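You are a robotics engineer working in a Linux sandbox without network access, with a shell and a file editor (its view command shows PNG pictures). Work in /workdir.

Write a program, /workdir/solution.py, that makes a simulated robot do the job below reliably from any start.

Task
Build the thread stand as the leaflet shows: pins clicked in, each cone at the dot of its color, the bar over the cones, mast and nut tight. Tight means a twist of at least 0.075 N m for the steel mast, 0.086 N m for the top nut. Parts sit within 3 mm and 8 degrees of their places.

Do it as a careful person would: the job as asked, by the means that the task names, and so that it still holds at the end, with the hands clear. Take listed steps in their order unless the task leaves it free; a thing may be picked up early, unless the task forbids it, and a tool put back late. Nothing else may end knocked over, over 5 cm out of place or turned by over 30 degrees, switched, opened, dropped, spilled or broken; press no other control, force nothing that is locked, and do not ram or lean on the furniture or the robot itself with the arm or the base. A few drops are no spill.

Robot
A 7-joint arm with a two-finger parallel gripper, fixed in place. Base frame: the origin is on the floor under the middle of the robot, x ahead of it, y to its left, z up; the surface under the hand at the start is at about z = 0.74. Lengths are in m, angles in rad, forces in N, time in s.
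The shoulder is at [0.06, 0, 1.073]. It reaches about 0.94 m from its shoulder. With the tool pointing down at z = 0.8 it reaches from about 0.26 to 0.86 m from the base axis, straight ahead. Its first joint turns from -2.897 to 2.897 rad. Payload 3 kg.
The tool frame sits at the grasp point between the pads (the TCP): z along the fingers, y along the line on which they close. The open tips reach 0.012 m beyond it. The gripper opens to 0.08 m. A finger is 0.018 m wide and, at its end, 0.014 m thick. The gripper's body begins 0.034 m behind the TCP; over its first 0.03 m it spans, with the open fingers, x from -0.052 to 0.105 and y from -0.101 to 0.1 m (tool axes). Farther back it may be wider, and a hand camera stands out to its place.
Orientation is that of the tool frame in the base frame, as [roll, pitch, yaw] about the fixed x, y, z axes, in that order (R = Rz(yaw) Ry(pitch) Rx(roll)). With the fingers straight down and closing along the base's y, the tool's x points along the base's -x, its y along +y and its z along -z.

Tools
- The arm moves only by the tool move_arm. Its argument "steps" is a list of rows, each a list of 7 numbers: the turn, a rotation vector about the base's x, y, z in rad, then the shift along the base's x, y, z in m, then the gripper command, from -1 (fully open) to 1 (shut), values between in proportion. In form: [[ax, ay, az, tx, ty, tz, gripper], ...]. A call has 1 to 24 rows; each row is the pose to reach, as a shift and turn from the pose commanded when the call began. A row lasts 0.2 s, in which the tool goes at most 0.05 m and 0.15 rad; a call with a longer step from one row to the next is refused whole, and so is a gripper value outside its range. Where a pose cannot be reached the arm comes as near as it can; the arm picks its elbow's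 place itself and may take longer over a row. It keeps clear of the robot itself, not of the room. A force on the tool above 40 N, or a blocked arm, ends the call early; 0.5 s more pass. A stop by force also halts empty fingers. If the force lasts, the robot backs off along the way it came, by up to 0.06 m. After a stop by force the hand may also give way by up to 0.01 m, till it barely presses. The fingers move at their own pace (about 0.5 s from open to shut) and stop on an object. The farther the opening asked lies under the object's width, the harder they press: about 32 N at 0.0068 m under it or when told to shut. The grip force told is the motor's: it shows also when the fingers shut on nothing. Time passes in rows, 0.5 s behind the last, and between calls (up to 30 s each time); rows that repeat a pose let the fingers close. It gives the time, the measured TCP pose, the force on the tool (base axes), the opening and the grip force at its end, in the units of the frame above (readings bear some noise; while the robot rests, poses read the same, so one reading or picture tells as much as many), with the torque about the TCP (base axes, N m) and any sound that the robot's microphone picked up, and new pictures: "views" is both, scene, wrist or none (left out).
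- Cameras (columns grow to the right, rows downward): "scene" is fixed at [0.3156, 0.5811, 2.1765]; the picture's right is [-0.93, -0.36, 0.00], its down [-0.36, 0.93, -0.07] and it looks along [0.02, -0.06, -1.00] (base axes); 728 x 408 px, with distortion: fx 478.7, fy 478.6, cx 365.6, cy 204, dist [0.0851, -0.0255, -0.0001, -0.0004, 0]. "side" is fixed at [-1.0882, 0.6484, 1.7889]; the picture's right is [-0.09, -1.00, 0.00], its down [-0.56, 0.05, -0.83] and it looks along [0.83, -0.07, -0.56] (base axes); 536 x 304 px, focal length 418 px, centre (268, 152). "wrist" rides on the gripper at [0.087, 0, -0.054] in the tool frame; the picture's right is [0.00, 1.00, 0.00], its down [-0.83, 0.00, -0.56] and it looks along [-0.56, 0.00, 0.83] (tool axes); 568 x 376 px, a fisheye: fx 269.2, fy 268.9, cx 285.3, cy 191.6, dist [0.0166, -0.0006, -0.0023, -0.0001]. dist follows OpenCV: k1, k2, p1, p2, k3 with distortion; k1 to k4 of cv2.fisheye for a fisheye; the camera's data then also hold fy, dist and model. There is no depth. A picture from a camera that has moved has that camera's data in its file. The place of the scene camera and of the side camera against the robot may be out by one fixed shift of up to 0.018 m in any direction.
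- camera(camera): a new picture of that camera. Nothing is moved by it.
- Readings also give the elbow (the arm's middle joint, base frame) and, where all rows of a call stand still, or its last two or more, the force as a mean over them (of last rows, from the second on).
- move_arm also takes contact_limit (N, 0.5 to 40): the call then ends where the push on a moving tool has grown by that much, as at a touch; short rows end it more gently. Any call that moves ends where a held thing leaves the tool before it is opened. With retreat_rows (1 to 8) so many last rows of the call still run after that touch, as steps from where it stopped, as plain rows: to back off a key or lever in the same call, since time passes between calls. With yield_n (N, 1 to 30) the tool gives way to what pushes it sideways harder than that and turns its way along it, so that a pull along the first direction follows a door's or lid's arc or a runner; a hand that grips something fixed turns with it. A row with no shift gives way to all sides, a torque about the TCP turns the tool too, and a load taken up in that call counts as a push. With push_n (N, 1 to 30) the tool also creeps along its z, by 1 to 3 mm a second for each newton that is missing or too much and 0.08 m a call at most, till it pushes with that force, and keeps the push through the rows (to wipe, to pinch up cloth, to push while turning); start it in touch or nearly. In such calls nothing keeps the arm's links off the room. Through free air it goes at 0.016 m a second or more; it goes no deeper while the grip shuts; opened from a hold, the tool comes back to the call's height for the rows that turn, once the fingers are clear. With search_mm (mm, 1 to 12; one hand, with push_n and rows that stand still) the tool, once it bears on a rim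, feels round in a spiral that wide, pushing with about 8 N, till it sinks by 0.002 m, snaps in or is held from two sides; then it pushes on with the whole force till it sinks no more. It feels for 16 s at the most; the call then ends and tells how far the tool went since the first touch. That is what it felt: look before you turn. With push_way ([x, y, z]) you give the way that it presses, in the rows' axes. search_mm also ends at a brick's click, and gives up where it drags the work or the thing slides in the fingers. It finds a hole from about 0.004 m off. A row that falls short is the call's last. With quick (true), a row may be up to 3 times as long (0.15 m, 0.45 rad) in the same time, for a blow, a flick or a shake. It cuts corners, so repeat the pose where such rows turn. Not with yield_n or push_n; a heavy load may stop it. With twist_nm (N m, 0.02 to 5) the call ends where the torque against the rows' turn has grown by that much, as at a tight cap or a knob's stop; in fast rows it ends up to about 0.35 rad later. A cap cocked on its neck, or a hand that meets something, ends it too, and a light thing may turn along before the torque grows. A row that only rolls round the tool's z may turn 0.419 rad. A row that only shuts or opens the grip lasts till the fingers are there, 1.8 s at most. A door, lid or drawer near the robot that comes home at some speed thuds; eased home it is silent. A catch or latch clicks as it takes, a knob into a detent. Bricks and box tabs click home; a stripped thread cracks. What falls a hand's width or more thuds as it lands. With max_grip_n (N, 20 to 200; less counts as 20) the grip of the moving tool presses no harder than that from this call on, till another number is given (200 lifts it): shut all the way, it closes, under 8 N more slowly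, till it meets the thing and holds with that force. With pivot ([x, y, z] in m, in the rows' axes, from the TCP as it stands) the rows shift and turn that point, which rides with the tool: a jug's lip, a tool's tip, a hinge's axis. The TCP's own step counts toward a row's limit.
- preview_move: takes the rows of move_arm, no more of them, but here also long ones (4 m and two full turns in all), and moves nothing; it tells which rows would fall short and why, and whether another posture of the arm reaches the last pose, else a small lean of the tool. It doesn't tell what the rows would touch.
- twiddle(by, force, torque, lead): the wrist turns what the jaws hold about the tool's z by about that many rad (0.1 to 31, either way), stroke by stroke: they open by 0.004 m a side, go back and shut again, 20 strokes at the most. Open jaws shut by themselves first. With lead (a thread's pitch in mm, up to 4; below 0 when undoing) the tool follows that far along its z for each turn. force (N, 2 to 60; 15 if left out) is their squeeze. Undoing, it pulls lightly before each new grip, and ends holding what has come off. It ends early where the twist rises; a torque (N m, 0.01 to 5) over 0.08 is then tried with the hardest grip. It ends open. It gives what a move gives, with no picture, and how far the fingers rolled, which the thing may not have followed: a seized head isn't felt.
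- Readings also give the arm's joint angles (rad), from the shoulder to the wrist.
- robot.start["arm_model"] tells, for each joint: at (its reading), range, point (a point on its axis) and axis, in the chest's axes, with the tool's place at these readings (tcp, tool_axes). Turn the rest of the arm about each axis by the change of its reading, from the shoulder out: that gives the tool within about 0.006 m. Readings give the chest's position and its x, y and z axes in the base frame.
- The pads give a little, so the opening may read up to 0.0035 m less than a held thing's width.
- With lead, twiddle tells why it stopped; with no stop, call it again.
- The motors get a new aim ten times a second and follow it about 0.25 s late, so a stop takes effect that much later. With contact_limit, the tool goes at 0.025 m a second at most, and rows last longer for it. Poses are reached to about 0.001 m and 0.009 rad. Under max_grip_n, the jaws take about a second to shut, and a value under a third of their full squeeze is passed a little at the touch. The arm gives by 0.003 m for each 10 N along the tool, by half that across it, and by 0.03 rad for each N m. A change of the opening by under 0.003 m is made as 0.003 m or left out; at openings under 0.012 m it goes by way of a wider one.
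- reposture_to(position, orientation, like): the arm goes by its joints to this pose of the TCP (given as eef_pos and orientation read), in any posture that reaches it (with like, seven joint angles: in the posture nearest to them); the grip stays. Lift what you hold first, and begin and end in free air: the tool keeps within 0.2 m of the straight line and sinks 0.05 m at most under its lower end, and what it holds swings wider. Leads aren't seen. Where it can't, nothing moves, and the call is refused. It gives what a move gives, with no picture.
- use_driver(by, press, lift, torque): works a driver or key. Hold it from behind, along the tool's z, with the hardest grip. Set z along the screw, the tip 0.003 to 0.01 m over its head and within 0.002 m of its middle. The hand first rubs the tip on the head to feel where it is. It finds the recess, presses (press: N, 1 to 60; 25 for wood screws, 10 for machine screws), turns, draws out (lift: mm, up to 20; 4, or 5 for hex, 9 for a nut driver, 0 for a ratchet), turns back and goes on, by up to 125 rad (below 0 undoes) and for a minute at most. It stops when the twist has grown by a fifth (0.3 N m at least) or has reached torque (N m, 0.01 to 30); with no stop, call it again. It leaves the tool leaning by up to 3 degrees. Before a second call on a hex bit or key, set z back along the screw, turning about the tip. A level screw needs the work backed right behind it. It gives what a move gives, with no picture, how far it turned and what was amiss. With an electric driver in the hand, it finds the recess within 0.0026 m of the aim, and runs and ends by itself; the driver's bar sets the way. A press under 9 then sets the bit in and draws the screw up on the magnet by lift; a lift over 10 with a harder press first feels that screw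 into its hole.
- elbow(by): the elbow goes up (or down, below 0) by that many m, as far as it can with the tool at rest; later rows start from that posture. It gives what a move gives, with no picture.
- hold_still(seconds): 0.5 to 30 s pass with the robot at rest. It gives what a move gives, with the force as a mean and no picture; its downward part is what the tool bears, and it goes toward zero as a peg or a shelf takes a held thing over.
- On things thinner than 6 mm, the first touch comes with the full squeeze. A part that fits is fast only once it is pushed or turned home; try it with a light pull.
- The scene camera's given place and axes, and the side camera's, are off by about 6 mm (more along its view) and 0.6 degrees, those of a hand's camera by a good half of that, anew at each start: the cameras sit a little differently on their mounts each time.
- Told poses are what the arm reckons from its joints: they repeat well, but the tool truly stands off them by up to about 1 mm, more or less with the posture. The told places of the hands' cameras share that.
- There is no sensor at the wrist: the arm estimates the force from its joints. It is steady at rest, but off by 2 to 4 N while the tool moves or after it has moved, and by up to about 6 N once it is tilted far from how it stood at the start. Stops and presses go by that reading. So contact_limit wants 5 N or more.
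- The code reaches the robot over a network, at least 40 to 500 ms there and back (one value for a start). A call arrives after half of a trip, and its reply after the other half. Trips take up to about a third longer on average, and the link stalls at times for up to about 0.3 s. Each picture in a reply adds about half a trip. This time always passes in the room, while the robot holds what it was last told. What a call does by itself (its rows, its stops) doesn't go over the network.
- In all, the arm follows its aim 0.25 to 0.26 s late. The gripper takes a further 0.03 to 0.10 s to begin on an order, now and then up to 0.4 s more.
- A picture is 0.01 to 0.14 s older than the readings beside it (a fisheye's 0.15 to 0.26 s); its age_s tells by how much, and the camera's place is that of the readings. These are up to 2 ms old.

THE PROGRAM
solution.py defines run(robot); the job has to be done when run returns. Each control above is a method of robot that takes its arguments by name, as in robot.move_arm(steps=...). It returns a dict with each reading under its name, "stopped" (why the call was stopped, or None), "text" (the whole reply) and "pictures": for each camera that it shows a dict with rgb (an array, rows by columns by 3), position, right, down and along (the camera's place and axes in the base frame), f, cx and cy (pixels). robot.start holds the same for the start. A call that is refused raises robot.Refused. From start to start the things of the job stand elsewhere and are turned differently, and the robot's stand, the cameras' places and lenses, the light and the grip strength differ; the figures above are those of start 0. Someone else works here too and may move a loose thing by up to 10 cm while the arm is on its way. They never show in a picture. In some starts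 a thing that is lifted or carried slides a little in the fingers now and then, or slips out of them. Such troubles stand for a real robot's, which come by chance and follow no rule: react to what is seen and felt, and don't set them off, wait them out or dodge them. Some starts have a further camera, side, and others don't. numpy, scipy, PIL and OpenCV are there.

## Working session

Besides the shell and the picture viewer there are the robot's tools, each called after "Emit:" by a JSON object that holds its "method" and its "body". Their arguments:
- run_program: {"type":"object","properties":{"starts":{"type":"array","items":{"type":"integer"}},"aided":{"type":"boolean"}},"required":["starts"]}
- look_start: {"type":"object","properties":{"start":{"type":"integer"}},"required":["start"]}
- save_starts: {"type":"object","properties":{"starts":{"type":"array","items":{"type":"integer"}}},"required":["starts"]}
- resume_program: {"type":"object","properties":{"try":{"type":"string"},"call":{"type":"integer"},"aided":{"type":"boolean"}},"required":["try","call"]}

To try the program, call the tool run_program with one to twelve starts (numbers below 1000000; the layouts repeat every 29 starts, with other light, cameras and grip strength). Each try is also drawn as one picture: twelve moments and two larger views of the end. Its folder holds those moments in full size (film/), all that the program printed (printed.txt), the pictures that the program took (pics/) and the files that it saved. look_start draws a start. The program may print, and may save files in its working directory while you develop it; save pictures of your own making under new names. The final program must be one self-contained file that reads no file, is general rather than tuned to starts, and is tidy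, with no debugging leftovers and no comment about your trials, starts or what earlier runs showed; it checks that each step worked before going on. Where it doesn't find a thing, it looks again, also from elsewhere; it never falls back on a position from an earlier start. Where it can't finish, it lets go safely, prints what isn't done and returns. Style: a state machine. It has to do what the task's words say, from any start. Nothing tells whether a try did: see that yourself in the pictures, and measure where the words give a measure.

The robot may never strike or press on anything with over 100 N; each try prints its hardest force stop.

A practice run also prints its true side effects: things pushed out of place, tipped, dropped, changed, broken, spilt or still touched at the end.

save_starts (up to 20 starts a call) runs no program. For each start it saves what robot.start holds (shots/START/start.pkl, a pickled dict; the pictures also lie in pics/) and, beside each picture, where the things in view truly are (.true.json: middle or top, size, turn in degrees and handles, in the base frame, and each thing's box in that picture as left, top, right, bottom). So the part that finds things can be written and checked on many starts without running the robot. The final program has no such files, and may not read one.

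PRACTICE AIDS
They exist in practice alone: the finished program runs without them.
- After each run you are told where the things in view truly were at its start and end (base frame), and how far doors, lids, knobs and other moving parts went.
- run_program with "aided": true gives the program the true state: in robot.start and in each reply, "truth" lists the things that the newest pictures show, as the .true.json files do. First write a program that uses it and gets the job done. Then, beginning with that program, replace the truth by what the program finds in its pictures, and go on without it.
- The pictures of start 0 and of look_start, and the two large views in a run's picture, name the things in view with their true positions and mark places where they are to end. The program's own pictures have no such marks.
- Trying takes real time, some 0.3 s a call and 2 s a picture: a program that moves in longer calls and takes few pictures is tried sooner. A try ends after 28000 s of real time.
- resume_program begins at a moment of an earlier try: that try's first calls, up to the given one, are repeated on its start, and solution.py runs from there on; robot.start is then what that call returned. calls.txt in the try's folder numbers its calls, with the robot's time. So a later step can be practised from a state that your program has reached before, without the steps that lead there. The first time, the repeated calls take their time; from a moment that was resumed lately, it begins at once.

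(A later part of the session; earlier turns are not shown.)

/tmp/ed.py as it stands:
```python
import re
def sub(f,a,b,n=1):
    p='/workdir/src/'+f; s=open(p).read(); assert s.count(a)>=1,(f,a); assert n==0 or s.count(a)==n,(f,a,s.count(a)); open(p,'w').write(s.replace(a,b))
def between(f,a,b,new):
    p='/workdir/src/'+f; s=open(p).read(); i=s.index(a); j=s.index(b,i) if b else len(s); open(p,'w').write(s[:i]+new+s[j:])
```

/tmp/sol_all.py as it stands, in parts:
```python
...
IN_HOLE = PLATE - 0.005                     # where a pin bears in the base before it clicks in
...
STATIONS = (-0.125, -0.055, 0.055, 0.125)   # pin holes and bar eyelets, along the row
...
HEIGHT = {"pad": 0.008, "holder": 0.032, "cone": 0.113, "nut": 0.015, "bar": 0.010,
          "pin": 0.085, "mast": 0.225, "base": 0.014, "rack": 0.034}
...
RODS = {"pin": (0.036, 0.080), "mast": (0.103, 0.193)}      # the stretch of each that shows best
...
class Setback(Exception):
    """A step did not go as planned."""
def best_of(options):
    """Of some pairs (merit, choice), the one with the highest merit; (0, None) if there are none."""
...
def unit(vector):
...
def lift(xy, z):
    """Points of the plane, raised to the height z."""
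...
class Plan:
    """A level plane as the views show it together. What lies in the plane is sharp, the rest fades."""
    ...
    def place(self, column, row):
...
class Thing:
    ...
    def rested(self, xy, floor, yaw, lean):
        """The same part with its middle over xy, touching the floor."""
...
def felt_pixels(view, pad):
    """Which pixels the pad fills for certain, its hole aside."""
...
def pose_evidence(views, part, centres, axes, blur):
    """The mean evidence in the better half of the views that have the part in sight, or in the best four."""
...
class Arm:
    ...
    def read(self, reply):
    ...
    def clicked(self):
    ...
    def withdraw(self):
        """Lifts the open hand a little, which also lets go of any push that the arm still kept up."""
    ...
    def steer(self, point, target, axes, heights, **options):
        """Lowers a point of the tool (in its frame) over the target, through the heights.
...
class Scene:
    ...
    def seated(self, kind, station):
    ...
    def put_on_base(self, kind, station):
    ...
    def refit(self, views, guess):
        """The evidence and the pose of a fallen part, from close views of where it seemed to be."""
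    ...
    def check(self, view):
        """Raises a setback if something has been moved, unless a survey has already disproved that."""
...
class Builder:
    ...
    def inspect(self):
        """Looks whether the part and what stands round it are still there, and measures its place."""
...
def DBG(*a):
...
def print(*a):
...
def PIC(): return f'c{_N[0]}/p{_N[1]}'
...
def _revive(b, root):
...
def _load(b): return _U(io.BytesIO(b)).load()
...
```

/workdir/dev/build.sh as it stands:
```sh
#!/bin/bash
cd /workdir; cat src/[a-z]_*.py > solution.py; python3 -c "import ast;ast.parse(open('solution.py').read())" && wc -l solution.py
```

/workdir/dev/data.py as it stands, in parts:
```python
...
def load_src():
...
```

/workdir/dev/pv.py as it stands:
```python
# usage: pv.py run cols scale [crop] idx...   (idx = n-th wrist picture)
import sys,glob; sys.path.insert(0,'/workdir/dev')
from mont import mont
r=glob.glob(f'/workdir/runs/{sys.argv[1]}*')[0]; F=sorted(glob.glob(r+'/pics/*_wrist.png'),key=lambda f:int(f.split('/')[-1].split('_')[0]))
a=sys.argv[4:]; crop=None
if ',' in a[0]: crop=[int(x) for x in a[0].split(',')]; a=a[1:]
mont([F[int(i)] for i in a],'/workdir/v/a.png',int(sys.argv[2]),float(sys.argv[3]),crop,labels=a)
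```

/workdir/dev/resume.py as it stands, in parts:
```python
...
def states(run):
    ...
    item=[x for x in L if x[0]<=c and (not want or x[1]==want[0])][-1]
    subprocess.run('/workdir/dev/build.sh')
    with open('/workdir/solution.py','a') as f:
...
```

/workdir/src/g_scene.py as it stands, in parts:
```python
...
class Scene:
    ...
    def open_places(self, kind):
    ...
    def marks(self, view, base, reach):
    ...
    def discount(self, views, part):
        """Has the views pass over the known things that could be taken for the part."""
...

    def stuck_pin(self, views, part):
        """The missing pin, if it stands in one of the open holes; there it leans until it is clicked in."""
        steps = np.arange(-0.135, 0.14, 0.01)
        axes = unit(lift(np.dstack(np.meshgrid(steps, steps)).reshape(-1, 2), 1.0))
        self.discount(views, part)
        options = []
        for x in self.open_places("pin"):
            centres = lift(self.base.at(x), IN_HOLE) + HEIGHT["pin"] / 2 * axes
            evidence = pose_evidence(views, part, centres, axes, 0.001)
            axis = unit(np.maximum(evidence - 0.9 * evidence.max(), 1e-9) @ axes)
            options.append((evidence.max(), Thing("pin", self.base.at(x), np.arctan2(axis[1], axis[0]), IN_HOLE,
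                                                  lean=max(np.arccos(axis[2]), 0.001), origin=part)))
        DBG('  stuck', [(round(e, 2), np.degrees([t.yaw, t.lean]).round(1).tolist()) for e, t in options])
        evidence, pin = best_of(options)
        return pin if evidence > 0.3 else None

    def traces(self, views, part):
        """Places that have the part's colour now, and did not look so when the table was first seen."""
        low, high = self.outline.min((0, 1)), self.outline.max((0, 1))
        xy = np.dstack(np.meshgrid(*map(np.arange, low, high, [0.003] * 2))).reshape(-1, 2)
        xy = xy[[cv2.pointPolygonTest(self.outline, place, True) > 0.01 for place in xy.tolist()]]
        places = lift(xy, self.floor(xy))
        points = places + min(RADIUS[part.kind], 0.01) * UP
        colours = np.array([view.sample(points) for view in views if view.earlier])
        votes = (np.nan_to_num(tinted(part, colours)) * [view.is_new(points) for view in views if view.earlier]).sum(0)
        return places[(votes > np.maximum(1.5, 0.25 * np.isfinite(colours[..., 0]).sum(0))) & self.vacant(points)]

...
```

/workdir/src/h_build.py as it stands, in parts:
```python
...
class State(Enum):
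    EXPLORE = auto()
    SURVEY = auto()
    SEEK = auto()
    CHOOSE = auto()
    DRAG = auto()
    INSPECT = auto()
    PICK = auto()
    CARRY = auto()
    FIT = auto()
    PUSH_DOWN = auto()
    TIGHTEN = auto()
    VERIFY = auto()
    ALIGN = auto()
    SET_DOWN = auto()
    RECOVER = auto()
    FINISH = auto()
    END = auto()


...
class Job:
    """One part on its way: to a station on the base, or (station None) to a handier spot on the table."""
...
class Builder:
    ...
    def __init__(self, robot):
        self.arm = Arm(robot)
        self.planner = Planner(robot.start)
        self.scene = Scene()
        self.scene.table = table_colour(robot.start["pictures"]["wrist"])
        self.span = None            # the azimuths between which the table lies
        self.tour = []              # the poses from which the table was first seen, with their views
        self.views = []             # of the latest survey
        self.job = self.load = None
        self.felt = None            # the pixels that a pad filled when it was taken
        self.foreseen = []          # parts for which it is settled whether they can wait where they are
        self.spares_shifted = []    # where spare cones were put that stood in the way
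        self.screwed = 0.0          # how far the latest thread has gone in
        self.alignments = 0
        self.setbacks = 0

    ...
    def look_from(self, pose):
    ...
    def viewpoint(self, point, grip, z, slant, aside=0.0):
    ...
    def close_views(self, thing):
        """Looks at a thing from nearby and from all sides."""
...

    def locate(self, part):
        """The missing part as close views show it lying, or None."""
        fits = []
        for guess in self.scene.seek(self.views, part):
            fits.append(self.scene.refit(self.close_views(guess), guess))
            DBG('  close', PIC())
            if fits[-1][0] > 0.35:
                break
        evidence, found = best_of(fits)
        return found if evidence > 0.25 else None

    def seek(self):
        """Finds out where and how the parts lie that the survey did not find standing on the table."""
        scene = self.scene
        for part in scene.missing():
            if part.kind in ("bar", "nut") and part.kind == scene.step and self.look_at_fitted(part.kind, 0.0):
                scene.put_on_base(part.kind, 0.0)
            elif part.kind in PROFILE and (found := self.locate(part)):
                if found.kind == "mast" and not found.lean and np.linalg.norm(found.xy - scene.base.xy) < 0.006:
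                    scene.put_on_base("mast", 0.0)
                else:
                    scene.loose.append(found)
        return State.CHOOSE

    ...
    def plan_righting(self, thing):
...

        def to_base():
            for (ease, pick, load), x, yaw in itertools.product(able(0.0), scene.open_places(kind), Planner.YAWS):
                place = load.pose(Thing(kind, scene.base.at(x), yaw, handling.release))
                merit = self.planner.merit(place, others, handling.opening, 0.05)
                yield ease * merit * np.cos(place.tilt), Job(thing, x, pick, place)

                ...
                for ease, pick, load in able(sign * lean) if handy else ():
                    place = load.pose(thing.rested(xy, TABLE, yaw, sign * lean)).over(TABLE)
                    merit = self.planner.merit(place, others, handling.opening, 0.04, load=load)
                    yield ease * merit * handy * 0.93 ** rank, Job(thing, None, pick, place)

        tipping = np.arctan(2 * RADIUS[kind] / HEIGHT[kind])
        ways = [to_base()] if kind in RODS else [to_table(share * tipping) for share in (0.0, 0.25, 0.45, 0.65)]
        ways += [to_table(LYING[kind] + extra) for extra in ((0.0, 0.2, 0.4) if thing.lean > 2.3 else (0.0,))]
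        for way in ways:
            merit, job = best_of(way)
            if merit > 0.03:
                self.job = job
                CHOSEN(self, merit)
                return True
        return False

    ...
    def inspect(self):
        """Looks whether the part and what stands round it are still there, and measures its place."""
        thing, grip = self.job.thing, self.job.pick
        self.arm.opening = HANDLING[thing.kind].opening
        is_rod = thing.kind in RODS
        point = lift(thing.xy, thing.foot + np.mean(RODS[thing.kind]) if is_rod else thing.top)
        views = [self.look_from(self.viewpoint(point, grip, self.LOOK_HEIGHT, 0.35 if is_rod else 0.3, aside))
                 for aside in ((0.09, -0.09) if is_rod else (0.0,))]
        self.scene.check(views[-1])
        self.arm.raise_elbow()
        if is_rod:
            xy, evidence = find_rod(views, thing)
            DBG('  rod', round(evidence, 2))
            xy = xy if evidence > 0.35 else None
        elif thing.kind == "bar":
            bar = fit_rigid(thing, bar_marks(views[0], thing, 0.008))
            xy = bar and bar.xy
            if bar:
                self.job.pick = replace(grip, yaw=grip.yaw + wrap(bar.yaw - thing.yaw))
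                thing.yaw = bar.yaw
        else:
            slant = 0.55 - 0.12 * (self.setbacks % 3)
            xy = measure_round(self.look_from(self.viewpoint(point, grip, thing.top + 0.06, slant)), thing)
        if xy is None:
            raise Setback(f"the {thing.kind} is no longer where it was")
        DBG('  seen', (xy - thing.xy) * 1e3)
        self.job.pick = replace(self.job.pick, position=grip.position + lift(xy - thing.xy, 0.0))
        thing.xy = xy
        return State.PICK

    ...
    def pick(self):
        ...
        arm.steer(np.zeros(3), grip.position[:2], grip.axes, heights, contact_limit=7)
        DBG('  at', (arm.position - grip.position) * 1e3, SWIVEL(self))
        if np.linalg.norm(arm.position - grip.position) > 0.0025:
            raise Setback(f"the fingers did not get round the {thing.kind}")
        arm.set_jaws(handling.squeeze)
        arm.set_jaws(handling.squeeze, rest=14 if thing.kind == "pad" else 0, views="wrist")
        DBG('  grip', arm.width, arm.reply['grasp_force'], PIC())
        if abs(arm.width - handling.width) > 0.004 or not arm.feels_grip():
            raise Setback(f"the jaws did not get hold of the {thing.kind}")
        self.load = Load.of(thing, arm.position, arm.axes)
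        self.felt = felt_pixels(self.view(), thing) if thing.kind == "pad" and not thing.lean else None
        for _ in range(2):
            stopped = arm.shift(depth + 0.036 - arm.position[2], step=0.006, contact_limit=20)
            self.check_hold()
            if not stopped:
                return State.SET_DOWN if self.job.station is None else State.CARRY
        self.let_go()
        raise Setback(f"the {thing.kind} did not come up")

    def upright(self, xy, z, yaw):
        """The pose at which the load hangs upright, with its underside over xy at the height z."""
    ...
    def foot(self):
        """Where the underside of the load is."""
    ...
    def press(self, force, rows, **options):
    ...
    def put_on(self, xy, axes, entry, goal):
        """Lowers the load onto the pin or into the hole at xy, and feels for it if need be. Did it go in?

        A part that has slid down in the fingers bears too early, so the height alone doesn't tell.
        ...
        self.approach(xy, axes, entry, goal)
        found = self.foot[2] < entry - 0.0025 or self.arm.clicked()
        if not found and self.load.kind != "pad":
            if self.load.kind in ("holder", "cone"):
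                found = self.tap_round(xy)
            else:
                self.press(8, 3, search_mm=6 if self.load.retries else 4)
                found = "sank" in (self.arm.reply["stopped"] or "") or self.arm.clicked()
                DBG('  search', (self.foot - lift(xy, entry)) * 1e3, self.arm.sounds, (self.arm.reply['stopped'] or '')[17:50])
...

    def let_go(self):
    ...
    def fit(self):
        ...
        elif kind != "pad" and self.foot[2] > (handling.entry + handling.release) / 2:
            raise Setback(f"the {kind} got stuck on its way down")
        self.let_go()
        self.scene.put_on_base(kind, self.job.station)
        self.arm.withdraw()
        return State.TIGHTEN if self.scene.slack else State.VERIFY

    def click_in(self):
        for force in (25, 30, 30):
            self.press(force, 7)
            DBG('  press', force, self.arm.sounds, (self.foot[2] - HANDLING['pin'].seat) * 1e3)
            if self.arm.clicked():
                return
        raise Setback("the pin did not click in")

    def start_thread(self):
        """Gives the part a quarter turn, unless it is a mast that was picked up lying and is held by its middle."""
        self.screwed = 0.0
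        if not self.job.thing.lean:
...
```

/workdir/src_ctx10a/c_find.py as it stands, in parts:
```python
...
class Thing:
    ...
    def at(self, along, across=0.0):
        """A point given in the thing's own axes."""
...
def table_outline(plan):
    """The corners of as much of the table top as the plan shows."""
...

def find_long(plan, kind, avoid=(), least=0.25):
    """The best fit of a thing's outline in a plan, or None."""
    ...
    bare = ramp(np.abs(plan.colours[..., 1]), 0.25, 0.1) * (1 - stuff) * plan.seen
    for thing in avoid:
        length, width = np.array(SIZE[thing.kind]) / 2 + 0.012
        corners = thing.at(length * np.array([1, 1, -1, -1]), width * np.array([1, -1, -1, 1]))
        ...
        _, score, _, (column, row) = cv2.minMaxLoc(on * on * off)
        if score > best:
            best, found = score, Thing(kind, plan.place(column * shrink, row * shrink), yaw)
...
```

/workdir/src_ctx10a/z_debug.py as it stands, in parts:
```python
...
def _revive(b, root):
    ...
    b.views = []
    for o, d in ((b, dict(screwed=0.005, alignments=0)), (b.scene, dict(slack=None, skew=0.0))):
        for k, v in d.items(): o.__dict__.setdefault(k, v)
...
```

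```bash
cd /workdir && cat > /tmp/t5.py <<'EOF'
import sys,time,re,inspect; sys.path.insert(0,'/workdir/dev')
from crops import *
from resume import states
S=load_src()
src=inspect.getsource(S.find_long).replace('def find_long','def fl2').replace('        if score > best:','        ALL.append((score,plan.place(column*shrink,row*shrink),yaw))\n        if score > best:')
S.ALL=[]; exec(src,S.__dict__)
for r in sorted(glob.glob('/workdir/runs/04[58]_*')):
    run=r.split('/')[-1]
    n,name,blob,p=states(run)[1]; B=S._load(blob); S._revive(B,r); sc=B.scene
    V=[v for _,v in B.tour]; S.ALL.clear(); l=S.fl2(S.Plan(V,S.TABLE),'leaflet',[sc.base])
    a=max(S.ALL,key=lambda x:x[0]); b=max([x for x in S.ALL if np.linalg.norm(x[1]-l.xy)>0.1],key=lambda x:x[0])
    print(run,round(a[0],2),a[1],'second',round(b[0],2),b[1],np.degrees(b[2]).round())
EOF
python3 /tmp/t5.py
```

```text
045_start104 0.73 [0.6  0.58] second 0.47 [ 0.5  -0.02] 134.0
045_start106 0.72 [0.61 0.63] second 0.49 [ 0.68 -0.12] 136.0
045_start110 0.67 [0.69 0.48] second 0.47 [ 0.72 -0.24] 134.0
045_start112 0.67 [0.72 0.6 ] second 0.34 [ 0.73 -0.1 ] 134.0
045_start114 0.7 [0.73 0.56] second 0.29 [ 0.77 -0.15] 134.0
045_start115 0.73 [0.25 0.78] second 0.43 [0.67 0.29] 180.0
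045_start116 0.65 [0.39 0.63] second 0.43 [ 0.52 -0.1 ] 134.0
045_start118 0.75 [0.75 0.46] second 0.5 [ 0.75 -0.2 ] 134.0
045_start125 0.72 [0.72 0.47] second 0.43 [ 0.61 -0.13] 134.0
045_start127 0.61 [0.76 0.48] second 0.44 [ 0.81 -0.18] 134.0
048_start204 0.71 [0.71 0.49] second 0.36 [0.69 0.64] 284.0
048_start206 0.69 [0.48 0.63] second 0.55 [ 0.87 -0.12] 224.0
048_start207 0.64 [0.59 0.62] second 0.31 [0.56 0.73] 288.0
048_start208 0.72 [0.54 0.61] second 0.38 [0.65 0.61] 340.0
048_start209 0.78 [0.78 0.5 ] second 0.33 [ 0.72 -0.16] 134.0
048_start210 0.68 [0.82 0.3 ] second 0.49 [ 0.76 -0.34] 134.0
048_start211 0.63 [0.74 0.43] second 0.36 [ 0.72 -0.24] 134.0
048_start213 0.76 [0.61 0.71] second 0.31 [0.57 0.04] 128.0
048_start215 0.71 [0.55 0.61] second 0.37 [0.55 0.75] 274.0
048_start216 0.64 [0.71 0.5 ] second 0.33 [0.71 0.62] 282.0
```

```bash
cd /workdir && cat > /tmp/e6.py <<'EOF'
import sys; sys.path.insert(0,'/workdir/dev')
from ed import *
sub('c_find.py','''    for thing in avoid:
        length, width''','''    table = np.round((table_outline(plan) - plan.corner) / plan.cell).astype(np.int32)
    stuff *= cv2.fillConvexPoly(np.full_like(stuff, 0.6), table, 1.0)       # the floor counts less
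    for thing in avoid:
        length, width''')
between('g_scene.py','    def stuck_pin(','    def traces(','''    def stuck_pin(self, views, part):
        """The missing pin, if it stands in one of the holes; there it leans until it is clicked in."""
        steps = np.arange(-0.135, 0.14, 0.01)
        axes = unit(lift(np.dstack(np.meshgrid(steps, steps)).reshape(-1, 2), 1.0))
        seen_open = [own for view in views for own, _ in self.marks(view, self.base, 0.003)]
        self.discount(views, part)
        options = []
        for hole in (self.base.at(x) for x in self.open_places("pin") if seen_open.count((x, 0.0)) < 3):
            evidence = pose_evidence(views, part, lift(hole, IN_HOLE) + HEIGHT["pin"] / 2 * axes, axes, 0.001)
            x, y, z = unit(np.maximum(evidence - 0.9 * evidence.max(), 1e-9) @ axes)
            pin = Thing("pin", hole, np.arctan2(y, x), IN_HOLE, lean=max(np.arccos(z), 0.001), origin=part)
            options.append((evidence.max(), pin))
        DBG('  stuck', [seen_open.count((x, 0.0)) for x in self.open_places("pin")], [(round(e, 2), np.degrees([t.yaw, t.lean]).round(1).tolist()) for e, t in options])
        evidence, pin = best_of(options)
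        return pin if evidence > 0.3 else None

''')
EOF
python3 /tmp/e6.py; python3 /tmp/t4.py; python3 /tmp/t5.py
```

```text
048_start215 122 23
  stuck [0, 10, 8, 10] [((0.49), [-88.0, 5.8])]
048_start215 200 34
  stuck [0, 10, 9, 10] [((0.43), [-77.9, 5.4])]
048_start215 273 35
  stuck [0, 19, 18, 20] [((0.54), [-84.4, 5.6])]
048_start215 339 36
  stuck [0, 10, 9, 10] [((0.49), [-21.7, 4.0])]
048_start215 443 34
  stuck [0, 18, 17, 19] [((0.55), [-17.3, 4.3])]
048_start215 537 35
  stuck [0, 10, 8, 10] [((0.53), [-18.6, 4.3])]
045_start127 123 19
  stuck [13, 15, 14] []
045_start104   stuck [9, 8, 8, 8] []
045_start106   stuck [11, 13, 13, 14] []
045_start110   stuck [9, 9, 10, 8] []
045_start112   stuck [15, 12, 13, 14] []
045_start114   stuck [12, 11, 13, 11] []
045_start115   stuck [5, 9, 5, 7] []
045_start116   stuck [10, 11, 10, 12] []
045_start118   stuck [5, 7, 5, 8] []
045_start125   stuck [11, 10, 11, 13] []
045_start127   stuck [15, 16, 15, 14] []
048_start204   stuck [9, 9, 7, 10] []
048_start206   stuck [9, 10, 8, 9] []
048_start207   stuck [9, 9, 8, 9] []
048_start208   stuck [10, 11, 11, 11] []
048_start209   stuck [11, 13, 11, 15] []
048_start210   stuck [9, 6, 9, 7] []
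048_start211   stuck [13, 13, 12, 12] []
048_start213   stuck [13, 11, 12, 12] []
048_start215   stuck [11, 11, 10, 11] []
048_start216   stuck [16, 15, 15, 15] []
045_start104 0.73 [0.6  0.58] second 0.34 [0.57 0.74] 284.0
045_start106 0.72 [0.61 0.63] second 0.36 [0.73 0.65] 346.0
045_start110 0.67 [0.69 0.48] second 0.34 [0.83 0.48] 344.0
045_start112 0.67 [0.72 0.6 ] second 0.32 [0.84 0.59] 338.0
045_start114 0.7 [0.73 0.56] second 0.27 [0.73 0.67] 284.0
045_start115 0.73 [0.25 0.78] second 0.32 [0.33 0.86] 28.0
045_start116 0.65 [0.39 0.63] second 0.32 [0.37 0.76] 284.0
045_start118 0.75 [0.75 0.46] second 0.33 [0.76 0.59] 270.0
045_start125 0.72 [0.72 0.47] second 0.32 [0.73 0.58] 274.0
045_start127 0.61 [0.76 0.48] second 0.32 [0.77 0.59] 270.0
048_start204 0.71 [0.71 0.49] second 0.36 [0.69 0.64] 284.0
048_start206 0.69 [0.48 0.63] second 0.36 [0.45 0.77] 290.0
048_start207 0.64 [0.59 0.62] second 0.31 [0.56 0.73] 288.0
048_start208 0.72 [0.54 0.61] second 0.38 [0.65 0.61] 340.0
048_start209 0.78 [0.78 0.5 ] second 0.31 [0.78 0.62] 284.0
048_start210 0.68 [0.82 0.3 ] second 0.26 [0.8  0.45] 284.0
048_start211 0.63 [0.74 0.43] second 0.35 [0.73 0.58] 276.0
048_start213 0.76 [0.61 0.71] second 0.21 [0.75 0.72] 330.0
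048_start215 0.71 [0.55 0.61] second 0.37 [0.55 0.75] 274.0
048_start216 0.64 [0.71 0.5 ] second 0.33 [0.71 0.62] 282.0
```

```bash
cd /workdir && cat > /tmp/e7.py <<'EOF'
import sys; sys.path.insert(0,'/workdir/dev')
from ed import *
sub('h_build.py','    PUSH_DOWN = auto()\n','    PRESS_HOME = auto()\n    PUSH_DOWN = auto()\n')
sub('h_build.py','''        self.screwed = 0.0          # how far''','''        self.empty_grips = []       # where the jaws shut on nothing
        self.screwed = 0.0          # how far''')
between('h_build.py','    def locate(self, part):','    def seek(self):','''    def locate(self, part):
        """The missing part as close views show it lying, or None. Places that were tried in vain count less."""
        if part.kind == "pin" and (pin := self.scene.stuck_pin(self.views, part)):
            return pin
        fits = []
        for guess in self.scene.seek(self.views, part):
            evidence, found = self.scene.refit(self.close_views(guess), guess)
            DBG('  close', PIC())
            tries = sum(np.linalg.norm(guess.middle - place) < 0.04 for place in self.empty_grips)
            fits.append((evidence * 0.75 ** tries, found))
            if fits[-1][0] > 0.35:
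                break
        evidence, found = best_of(fits)
        return found if evidence > 0.25 else None

''')
sub('h_build.py','''        def to_base():
            for (ease, pick, load), x, yaw''','''        def in_place():
            x = min(STATIONS, key=lambda x: np.linalg.norm(scene.base.at(x) - thing.xy))
            for ease, pick, load in holds:
                place = load.pose(scene.seated(kind, x).rested(thing.xy, handling.seat, pick.yaw, 0.0))
                merit = self.planner.merit(place, others, handling.opening, 0.05)
                yield ease * merit * np.cos(place.tilt), Job(thing, x, pick, place)

        def to_base():
            for (ease, pick, load), x, yaw''')
sub('h_build.py','place = load.pose(scene.seated(kind, x).rested(thing.xy, handling.seat, pick.yaw, 0.0))','place = load.pose(Thing(kind, thing.xy, pick.yaw, handling.release))')
sub('h_build.py','''        for way in ways:
''','''        for way in [in_place()] * (thing.foot == IN_HOLE) + ways:
''')
sub('h_build.py','''        self.felt = felt_pixels(''','''        if thing.foot == IN_HOLE:
            return State.PRESS_HOME
        self.felt = felt_pixels(''')
sub('h_build.py','''        found = self.foot[2] < entry - 0.0025 or self.arm.clicked()
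        if not found and self.load.kind != "pad":
''','''        found = self.foot[2] < entry - 0.0025 or self.arm.clicked()
        if not found and self.load.kind == "pin":
            self.press(30, 7)
            found = self.arm.clicked()
            DBG('  search press', (self.foot - lift(xy, entry)) * 1e3, self.arm.sounds)
        if not found and self.load.kind != "pad":
''')
sub('h_build.py','''            raise Setback(f"the {kind} got stuck on its way down")
        self.let_go()
        self.scene.put_on_base(kind, self.job.station)
        self.arm.withdraw()
        return State.TIGHTEN if self.scene.slack else State.VERIFY
''','''            raise Setback(f"the {kind} got stuck on its way down")
        return self.leave_on_base()

    def leave_on_base(self):
        self.scene.put_on_base(self.load.kind, self.job.station)
        self.let_go()
        self.arm.withdraw()
        return State.TIGHTEN if self.scene.slack else State.VERIFY

    def press_home(self):
        """Sets a pin upright that was found standing loose in its hole, and clicks it in."""
        pose = self.upright(self.job.thing.xy, self.foot[2], self.job.place.yaw)
        self.arm.sounds = ""
        self.arm.steer(self.load.foot, self.job.thing.xy, pose.axes, [self.foot[2]] * 2)
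        self.click_in()
        return self.leave_on_base()
''')
EOF
python3 /tmp/e7.py; sed -n '/def plan_righting/,/def plan_ahead/p' src/h_build.py
```

```text
    def plan_righting(self, thing):
        """Plans to stand a fallen part up: a rod in its place on the base, any other part on the table.

        Where the hand cannot tilt that far, the part is left leaning so little that it tips upright by
        itself. Failing that, it is laid on its side at a handier spot.
        """
        scene, kind, others = self.scene, thing.kind, self.scene.obstacles(but=thing)
        handling = HANDLING[kind]
        holds = [(ease, pick, Load.of(thing, pick.position, pick.axes))
                 for ease, pick in sorted(self.lying_grips(thing, others), key=lambda grip: -grip[0])]
        spots = [spot.xy for spot in scene.free_spots(thing) if 0.42 < self.planner.polar(spot.xy)[0] < 0.74]
        spots = spots[:3] + spots[3:100:16]

        @functools.cache
        def able(lean):
            """The easiest holds with which the hand can give the part that lean."""
            return [hold for hold in holds if abs(hold[2].pose(replace(thing, lean=lean)).tilt) < self.STEEPEST][:24]

        def in_place():
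            x = min(STATIONS, key=lambda x: np.linalg.norm(scene.base.at(x) - thing.xy))
            for ease, pick, load in holds:
                place = load.pose(Thing(kind, thing.xy, pick.yaw, handling.release))
                merit = self.planner.merit(place, others, handling.opening, 0.05)
                yield ease * merit * np.cos(place.tilt), Job(thing, x, pick, place)

        def to_base():
            for (ease, pick, load), x, yaw in itertools.product(able(0.0), scene.open_places(kind), Planner.YAWS):
                place = load.pose(Thing(kind, scene.base.at(x), yaw, handling.release))
                merit = self.planner.merit(place, others, handling.opening, 0.05)
                yield ease * merit * np.cos(place.tilt), Job(thing, x, pick, place)

        def to_table(lean):
            for sign, (rank, xy), yaw in itertools.product((1, -1), enumerate(spots), Planner.YAWS[::3]):
                onward = Pose(lift(xy, TABLE + 0.03), yaw + np.pi * (sign < 0), -0.6)
                handy = self.planner.merit(onward, others, handling.opening, 0.04) ** 2 if lean > 1.5 else 1.0
                for ease, pick, load in able(sign * lean) if handy else ():
                    place = load.pose(thing.rested(xy, TABLE, yaw, sign * lean)).over(TABLE)
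                    merit = self.planner.merit(place, others, handling.opening, 0.04, load=load)
                    yield ease * merit * handy * 0.93 ** rank, Job(thing, None, pick, place)

        tipping = np.arctan(2 * RADIUS[kind] / HEIGHT[kind])
        ways = [to_base()] if kind in RODS else [to_table(share * tipping) for share in (0.0, 0.25, 0.45, 0.65)]
        ways += [to_table(LYING[kind] + extra) for extra in ((0.0, 0.2, 0.4) if thing.lean > 2.3 else (0.0,))]
        for way in [in_place()] * (thing.foot == IN_HOLE) + ways:
            merit, job = best_of(way)
            if merit > 0.03:
                self.job = job
                CHOSEN(self, merit)
                return True
        return False

    def plan_ahead(self):
```

```bash
cd /workdir && cat > /tmp/e8.py <<'EOF'
import sys; sys.path.insert(0,'/workdir/dev')
from ed import *
sub('h_build.py','''            raise Setback(f"the jaws did not get hold of the {thing.kind}")
''','''            self.vain_grips.append(thing.middle)
            raise Setback(f"the jaws did not get hold of the {thing.kind}")
''')
sub('h_build.py','self.empty_grips = []       # where the jaws shut on nothing','self.vain_grips = []        # where the jaws got hold of nothing')
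sub('h_build.py','self.empty_grips','self.vain_grips')
EOF
python3 /tmp/e8.py; python3 dev/resume.py 048_start215 | cut -c1-300; python3 dev/resume.py 048_start215 97 SURVEY until=175
```

```text
0:EXPL 25:CHOO 25:INSP 29:PICK 37:CARR 40:FIT 50:TIGH 65:VERI 66:CHOO 66:INSP 69:PICK 77:CARR 80:FIT 89:RECO 91:CARR 93:RECO 97:SURV 122:SEEK 149:CHOO 149:PICK 158:RECO 162:SURV 200:SEEK 224:CHOO 224:PICK 231:RECO 235:SURV 273:SEEK 287:CHOO 287:PICK 295:RECO 299:SURV 339:SEEK 392:CHOO 392:PICK 401:R
2699 solution.py
resume at call 97 SURVEY
```

```bash
cd /workdir && sed -i 's/dict(screwed=0.005, alignments=0)/dict(screwed=0.005, alignments=0, vain_grips=[])/' src/z_debug.py && python3 dev/resume.py 048_start215 97 SURVEY until=170
```

```text
2699 solution.py
resume at call 97 SURVEY
```

Emit:
{"method": "resume_program", "body": {"try": "048_start215", "call": 97}}

```text
start 215: the program ran to its end; ended at 654 s after 73 calls; force stops 0; side effects: ts pin is still touched; picture: runs/049_start215/film.png
truly, at the start (base frame, m): thread stand base middle [0.412, 0.396, 0.754], turned -37.0 degrees; felt pad middle [0.137, 0.468, 0.744], turned 64.0 degrees; cone holder middle [0.509, 0.471, 0.756], turned -90.0 degrees; yellow thread cone middle [0.758, 0.077, 0.796], turned -159.0 degrees; felt pad middle [0.041, 0.707, 0.744], turned -172.0 degrees; cone holder middle [0.612, 0.383, 0.756], turned 3.0 degrees; green thread cone middle [0.585, 0.254, 0.796], turned 6.0 degrees; felt pad middle [0.074, 0.586, 0.744], turned -53.0 degrees; cone holder middle [0.299, 0.597, 0.756], turned 111.0 degrees; red thread cone middle [0.523, 0.187, 0.796], turned -123.0 degrees; felt pad middle [0.208, 0.547, 0.744], turned -133.0 degrees; cone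 holder middle [0.458, 0.564, 0.756], turned -15.0 degrees; blue thread cone middle [0.743, 0.355, 0.796], turned -117.0 degrees; thread guide bar middle [0.282, 0.308, 0.745], turned -52.0 degrees; spool pin middle [0.409, 0.625, 0.788], turned -50.0 degrees; spool pin middle [0.382, 0.657, 0.788], turned -50.0 degrees
truly, at the end (base frame, m): thread stand base middle [0.409, 0.391, 0.754], turned -35.0 degrees; felt pad middle [0.137, 0.468, 0.744], turned 64.0 degrees; cone holder middle [0.509, 0.471, 0.756], turned -90.0 degrees; yellow thread cone middle [0.758, 0.077, 0.796], turned -159.0 degrees; felt pad middle [0.041, 0.707, 0.744], turned -172.0 degrees; cone holder middle [0.612, 0.383, 0.756], turned 3.0 degrees; green thread cone middle [0.585, 0.254, 0.796], turned 6.0 degrees; felt pad middle [0.074, 0.586, 0.744], turned -53.0 degrees; cone holder middle [0.299, 0.597, 0.756], turned 111.0 degrees; red thread cone middle [0.523, 0.187, 0.796], turned -123.0 degrees; felt pad middle [0.208, 0.547, 0.744], turned -133.0 degrees; cone holder middle [0.458, 0.564, 0.756], turned -15.0 degrees; blue thread cone middle [0.743, 0.355, 0.796], turned -117.0 degrees; thread guide bar middle [0.282, 0.308, 0.745], turned -52.0 degrees; spool pin middle [0.457, 0.362, 0.797], turned -9.0 degrees; spool pin middle [0.364, 0.424, 0.787], turned -32.0 degrees
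fit: the pin did not find its place
```

```bash
cd /workdir; grep -v "unw\|survey" runs/049_start215/debug.txt | cut -c1-190
```

```text
  stuck [0, 10, 8, 9] [((0.47), [-80.6, 5.5])]
== pin -0.055 from [0.36 0.42] r 0.52 tilt -25/-30 lean 6 merit 0.49 rel 30 -> 30 
  there True c124/p24
  at [-0.24 -0.44 -0.17] swivel 10
  grip 0.009 42.9 c130/p25
  press 25 snap 1.5308
  base 7 [-0.17 -0.03  0.12]
  rod stands 0.5672
  done c136/p26 536.4 
== pin 0.055 from [0.41 0.63] r 0.72 tilt -30/-30 lean 0 merit 0.74 rel -71 -> -18 
  rod 0.69
  seen [-3.04  3.88]
  there True c140/p29
  at [ 0.1  0.2 -0.6] swivel -0
  grip 0.009 43.5 c146/p30
  base 5 [-0.12  0.19  0.09]
  arrive c149/p31 0.009
  over [0.65 0.2  1.8 ] swivel 3
  lowered [0.55 0.1  0.2 ] 
  search press [ 3.54  2.28 -0.1 ] 
  search [ 3.59  2.47 -0.7 ]  
>>> c160/p31 fit: the pin did not find its place
  base 5 [ 0.3  -0.3   0.05]
  arrive c163/p32 0.0087
  over [-0.01  0.46  2.6 ] swivel 2
```

```bash
cd /workdir && grep survey runs/049_start215/debug.txt | cut -c1-260; python3 dev/pv.py 049_start215 3 1.0 27 28 29 30 31 32; cat runs/04[58]_*/debug.txt | grep -A1 "^  rod 0" | grep seen | tr -d '[]' | awk '{d=sqrt($2*$2+$3*$3); printf "%.1f\n", d}' | sort -n | uniq -c | tr -s ' \n' ' '
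```

```text
survey c122/p23 base(0.409,0.392,-35) rack(0.352,0.695,130) leaf(0.547,0.607,310) bar(0.283,0.311,128) pin(0.409,0.626,z0.746) pin(0.355,0.690,z0.746) pin(0.328,0.723,z0.746) cone(0.523,0.187) cone(0.585,0.255) cone(0.714,0.220) cone(0.758,0.078) cone(0.573,0.
 2 0.1 10 0.2 16 0.3 10 0.4 4 0.5 6 0.6 3 0.7 5 0.8 1 0.9 3 1.0 3 1.1 1 1.2 2 1.3 2 1.4 3 1.5 1 1.8 3 1.9 1 2.0 1 2.2 3 2.3 1 2.8 1 2.9 2 3.1 1 3.2 1 3.4 3 3.5 2 3.7 2 3.9 1 4.1 2 4.2 1 4.5 1 4.6 1 4.7 2 4.9 1 5.1 Traceback (most recent call last):
  File "/workdir/dev/pv.py", line 7, in <module>
    mont([F[int(i)] for i in a],'/workdir/v/a.png',int(sys.argv[2]),float(sys.argv[3]),crop,labels=a)
          ~^^^^^^^^
IndexError: list index out of range
```

View /workdir/v/a.png

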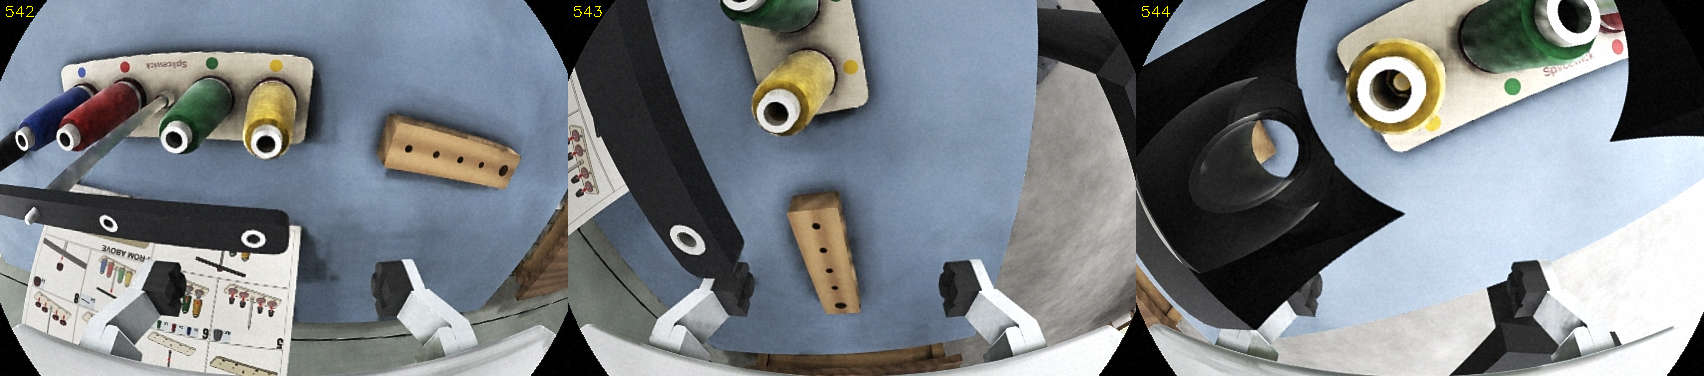

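```bash
cd /workdir && python3 dev/pv.py 049_start215 3 1.0 26 27 28 29 30 31; python3 - <<'EOF'
import glob,re
import numpy as np
for r in sorted(glob.glob('/workdir/runs/04[58]_*')):
    for blk in open(r+'/debug.txt').read().split('\n== ')[1:]:
        if not blk.startswith(('pin','mast')): continue
        m=re.search(r'rod (0\.\d+)\n  seen \[(.*)\]',blk)
        if not m: continue
        d=np.array(m[2].split(),float)
        if np.hypot(*d)>2 or 'search' in blk:
            l=re.search(r'lowered (.*)',blk)
            print(r[-3:],blk.split('\n')[0][:78],'|',m[1],d,l and l[1],'SEARCH' if 'search' in blk else '')
EOF
```

```text
106 pin -0.055 from [0.27 0.71] r 0.74 tilt -30/-30 lean 0 merit 0.73 rel 87 -> 25 | 0.78 [3.71 2.69] [ 0.13  0.21 -0.5 ]  SEARCH
106 pin 0.055 from [0.31 0.68] r 0.73 tilt -30/-30 lean 0 merit 0.73 rel 80 -> -25 | 0.78 [3.98 2.88] [-0.63  0.15 -0.5 ]  SEARCH
106 pin -0.125 from [0.34 0.66] r 0.72 tilt 0/0 lean 0 merit 0.94 rel 73 -> 29  | 0.68 [0.83 2.96] [-0.03 -0.25 -5.2 ]  
106 pin 0.125 from [0.38 0.64] r 0.71 tilt 4/4 lean 0 merit 0.90 rel 7 -> -38  | 0.79 [0.63 2.21] [-0.09  0.11 -5.2 ]  
112 pin -0.055 from [0.47 0.67] r 0.78 tilt -16/-16 lean 0 merit 0.66 rel -108 ->  | 0.77 [3.42 1.82] [ 0.52  1.21 -5.  ]  
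115 pin -0.055 from [0.17 0.71] r 0.72 tilt -16/-16 lean 0 merit 0.73 rel -91 -> 6 | 0.69 [1.93 3.74] [ 0.14  0.42 -5.7 ]  
115 pin -0.125 from [0.13 0.71] r 0.71 tilt 0/0 lean 0 merit 0.91 rel 66 -> 57  | 0.61 [0.33 3.73] [-0.07  0.63 -5.6 ]  
115 pin 0.125 from [0.09 0.71] r 0.71 tilt -16/-16 lean 0 merit 0.86 rel 32 -> -72 | 0.6 [1.18 3.32] [ 0.05  0.66 -5.2 ]  
118 pin -0.055 from [0.51 0.63] r 0.78 tilt -16/-16 lean 0 merit 0.70 rel -104 ->  | 0.69 [3.75 2.77] [ 0.13 -0.15 -4.9 ]  
118 pin 0.055 from [0.41 0.71] r 0.79 tilt 12/12 lean 0 merit 0.67 rel 46 -> 52  | 0.59 [1.87 0.77] [-0.28  0.03 -6.1 ]  
118 pin -0.125 from [0.48 0.66] r 0.78 tilt 8/8 lean 0 merit 0.86 rel 63 -> 45  | 0.59 [2.88 1.99] [-0.07 -0.14 -5.6 ]  
118 pin 0.125 from [0.45 0.68] r 0.78 tilt 8/8 lean 0 merit 0.90 rel 19 -> -32  | 0.68 [1.95 1.98] [ 0.55  0.52 -4.8 ]  
125 pin -0.055 from [0.33 0.62] r 0.67 tilt -30/-30 lean 0 merit 0.75 rel 64 -> 31 | 0.68 [ 3.92 -0.24] [ 0.04  0.1  -0.3 ]  SEARCH
125 pin 0.055 from [0.36 0.59] r 0.66 tilt -30/-30 lean 0 merit 0.74 rel 67 -> -19 | 0.64 [4.34 1.06] [ 0.59 -0.22  0.  ]  SEARCH
125 pin -0.125 from [0.39 0.56] r 0.65 tilt 0/0 lean 0 merit 0.95 rel 71 -> 34  | 0.66 [1.74 1.57] [-0.24 -0.38 -5.5 ]  
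127 pin -0.055 from [0.32 0.69] r 0.74 tilt -16/-16 lean 0 merit 0.74 rel 71 -> 39 | 0.76 [2.22 2.3 ] [ 1.    0.34 -5.4 ]  
127 pin 0.055 from [0.35 0.66] r 0.72 tilt -30/-30 lean 0 merit 0.74 rel 74 -> -22 | 0.76 [3.48 0.66] None 
127 pin 0.055 from [0.36 0.66] r 0.73 tilt -30/-30 lean 0 merit 0.73 rel 74 -> -22 | 0.71 [3.86 1.38] [ 1.01 -0.02 -0.1 ]  SEARCH
127 pin -0.125 from [0.39 0.63] r 0.71 tilt 0/0 lean 0 merit 0.94 rel 67 -> 32  | 0.49 [ 3.72 -0.32] [ 0.46  0.46 -0.2 ]  SEARCH
206 pin -0.125 from [0.26 0.71] r 0.74 tilt 0/0 lean 0 merit 0.93 rel 85 -> 26  | 0.65 [ 0.04 -0.35] [-0.66 -0.29 -0.3 ]  SEARCH
208 pin -0.055 from [0.25 0.69] r 0.71 tilt -30/-30 lean 0 merit 0.72 rel -115 ->  | 0.58 [0.3  1.33] [-0.44  0.26  0.1 ]  SEARCH
209 pin -0.055 from [0.34 0.67] r 0.73 tilt -16/-16 lean 0 merit 0.74 rel 62 -> 40 | 0.73 [-0.3   2.17] [ 0.08  0.86 -4.3 ]  
209 pin 0.055 from [0.36 0.64] r 0.71 tilt -30/-30 lean 0 merit 0.74 rel 65 -> -19 | 0.74 [3.88 1.64] [ 0.27 -0.15  0.4 ]  SEARCH
209 pin -0.125 from [0.39 0.61] r 0.69 tilt 0/0 lean 0 merit 0.95 rel 58 -> 34  | 0.78 [1.46 1.74] [-0.03 -0.68 -5.5 ]  
211 pin 0.055 from [0.32 0.62] r 0.67 tilt -16/-16 lean 0 merit 0.77 rel 63 -> 40  | 0.7 [2.3  2.09] [ 0.1   0.31 -5.5 ]  
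211 pin -0.125 from [0.35 0.59] r 0.66 tilt -20/-20 lean 0 merit 0.81 rel 76 -> -1 | 0.78 [3.14 4.05] [ 0.03 -0.27 -5.7 ]  
211 pin 0.125 from [0.38 0.56] r 0.65 tilt 0/0 lean 0 merit 0.98 rel 20 -> 34  | 0.74 [3.31 3.56] [ 0.22 -0.25 -5.5 ]  
213 pin -0.055 from [0.41 0.64] r 0.73 tilt -30/-30 lean 0 merit 0.72 rel -101 ->  | 0.68 [ 0.23 -0.58] [-0.79  0.67 -0.1 ]  SEARCH
215 pin -0.055 from [0.38 0.66] r 0.73 tilt -8/-8 lean 0 merit 0.70 rel 36 -> 49  | 0.66 [-0.23  0.09] [0.67 1.65 5.4 ]  SEARCH
215 pin -0.055 from [0.35 0.69] r 0.75 tilt -4/-4 lean 0 merit 0.72 rel 33 -> 61  | 0.79 [-0.2  -0.06] [-1.83  2.12 13.21]  SEARCH
216 pin -0.055 from [0.31 0.72] r 0.76 tilt -16/-16 lean 0 merit 0.72 rel 89 -> 43 | 0.78 [0.67 3.3 ] [-0.15  0.56 -5.4 ]  
216 pin 0.055 from [0.39 0.63] r 0.71 tilt 16/16 lean 0 merit 0.72 rel 68 -> 53  | 0.83 [-2.57  1.37] [-0.1  -0.01  0.  ]  SEARCH
```

View /workdir/v/a.png

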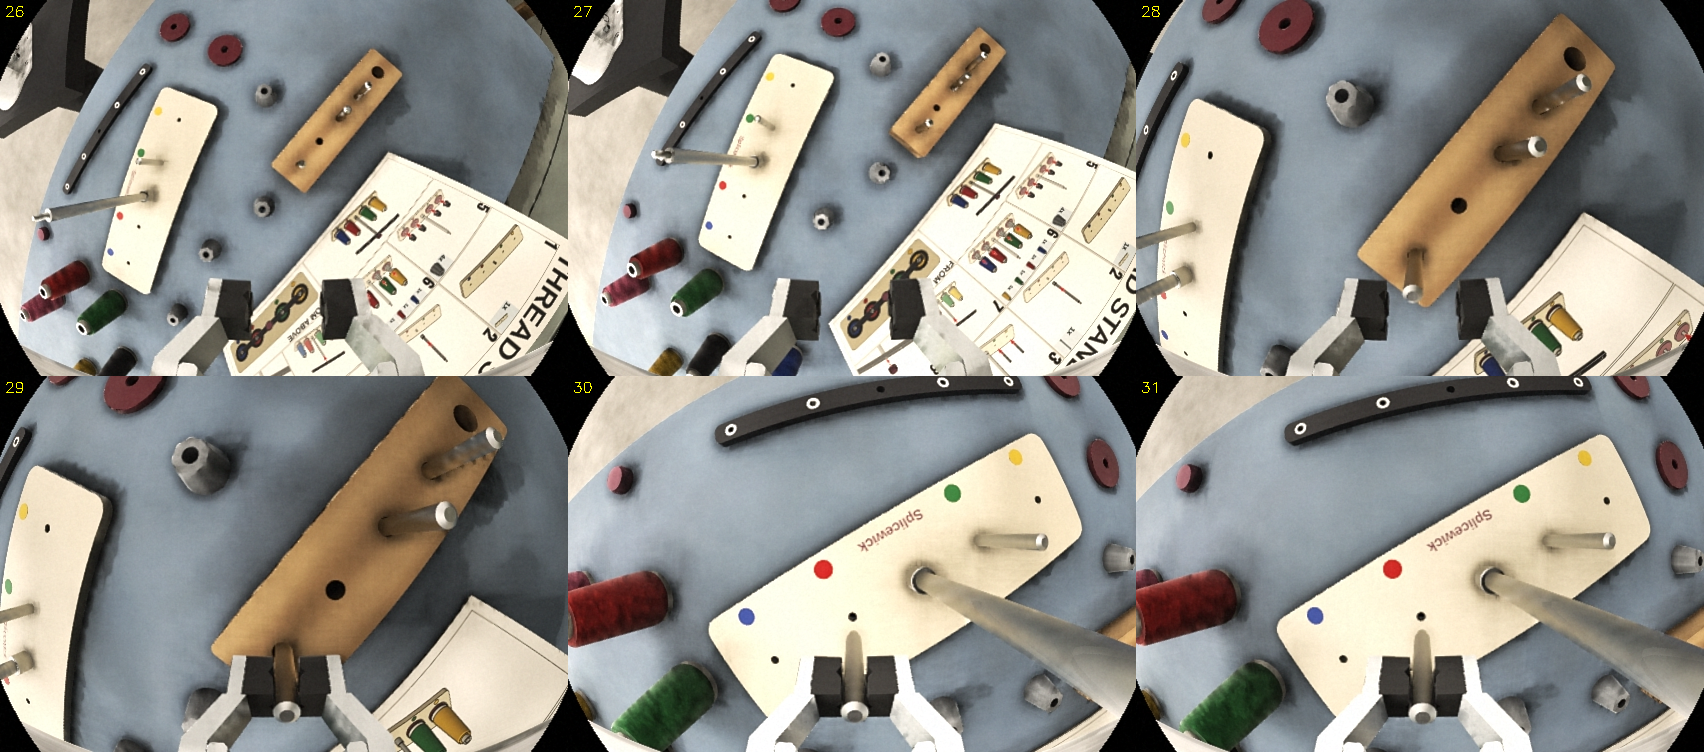

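```bash
cd /workdir && cat > /tmp/e9.py <<'EOF'
import sys; sys.path.insert(0,'/workdir/dev')
from ed import *
sub('h_build.py','''        if not found and self.load.kind == "pin":
''','''        if not found and self.load.kind == "pin" and self.foot[2] > entry + 0.002:
''')
between('h_build.py','        is_rod = thing.kind in RODS\n','        self.scene.check(views[-1])','''        is_rod = thing.kind in RODS
        point = lift(thing.xy, thing.foot + np.mean(RODS[thing.kind]) if is_rod else thing.top)
        if is_rod:
            stance = replace(grip, tilt=max(grip.tilt, -0.1))
            poses = [self.viewpoint(point, stance, point[2] + 0.16, 0.45 - stance.tilt, aside) for aside in (0.09, -0.09)]
        else:
            poses = [self.viewpoint(point, grip, self.LOOK_HEIGHT, 0.3)]
        views = [self.look_from(pose) for pose in poses]
''')
sub('h_build.py','''            stance = replace(grip, tilt=max(grip.tilt, -0.1))
            poses = [self.viewpoint(point, stance, point[2] + 0.16, 0.45 - stance.tilt, aside) for aside in (0.09, -0.09)]
''','''            stance, z = replace(grip, tilt=max(grip.tilt, -0.1)), point[2] + 0.16
            poses = [self.viewpoint(point, stance, z, 0.45 - min(stance.tilt, 0.1), aside) for aside in (0.09, -0.09)]
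''')
EOF
python3 /tmp/e9.py; python3 dev/resume.py 048_start215 80 FIT until=165
```

```text
2703 solution.py
resume at call 80 FIT
```

Emit:
{"method": "resume_program", "body": {"try": "048_start215", "call": 80}}

```text
start 215: the program ran to its end; ended at 529 s after 85 calls; force stops 0; side effects: ts pin is still touched; picture: runs/050_start215/film.png
truly, at the start (base frame, m): thread stand base middle [0.412, 0.396, 0.754], turned -37.0 degrees; felt pad middle [0.137, 0.468, 0.744], turned 64.0 degrees; cone holder middle [0.509, 0.471, 0.756], turned -90.0 degrees; yellow thread cone middle [0.758, 0.077, 0.796], turned -159.0 degrees; felt pad middle [0.041, 0.707, 0.744], turned -172.0 degrees; cone holder middle [0.612, 0.383, 0.756], turned 3.0 degrees; green thread cone middle [0.585, 0.254, 0.796], turned 6.0 degrees; felt pad middle [0.074, 0.586, 0.744], turned -53.0 degrees; cone holder middle [0.299, 0.597, 0.756], turned 111.0 degrees; red thread cone middle [0.523, 0.187, 0.796], turned -123.0 degrees; felt pad middle [0.208, 0.547, 0.744], turned -133.0 degrees; cone holder middle [0.458, 0.564, 0.756], turned -15.0 degrees; blue thread cone middle [0.743, 0.355, 0.796], turned -117.0 degrees; thread guide bar middle [0.282, 0.308, 0.745], turned -52.0 degrees; spool pin middle [0.409, 0.625, 0.788], turned -50.0 degrees; spool pin middle [0.382, 0.657, 0.788], turned -50.0 degrees
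truly, at the end (base frame, m): thread stand base middle [0.411, 0.396, 0.754], turned -37.0 degrees; felt pad middle [0.137, 0.468, 0.744], turned 64.0 degrees; cone holder middle [0.509, 0.471, 0.756], turned -90.0 degrees; yellow thread cone middle [0.758, 0.077, 0.796], turned -159.0 degrees; felt pad middle [0.041, 0.707, 0.744], turned -172.0 degrees; cone holder middle [0.612, 0.383, 0.756], turned 3.0 degrees; green thread cone middle [0.585, 0.254, 0.796], turned 6.0 degrees; felt pad middle [0.074, 0.586, 0.744], turned -53.0 degrees; cone holder middle [0.299, 0.597, 0.756], turned 111.0 degrees; red thread cone middle [0.523, 0.187, 0.796], turned -123.0 degrees; felt pad middle [0.208, 0.547, 0.744], turned -133.0 degrees; cone holder middle [0.458, 0.564, 0.756], turned -15.0 degrees; blue thread cone middle [0.743, 0.355, 0.796], turned -117.0 degrees; thread guide bar middle [0.282, 0.308, 0.745], turned -52.0 degrees; spool pin middle [0.456, 0.363, 0.787], turned -17.0 degrees; spool pin middle [0.368, 0.428, 0.787], turned -43.0 degrees
```

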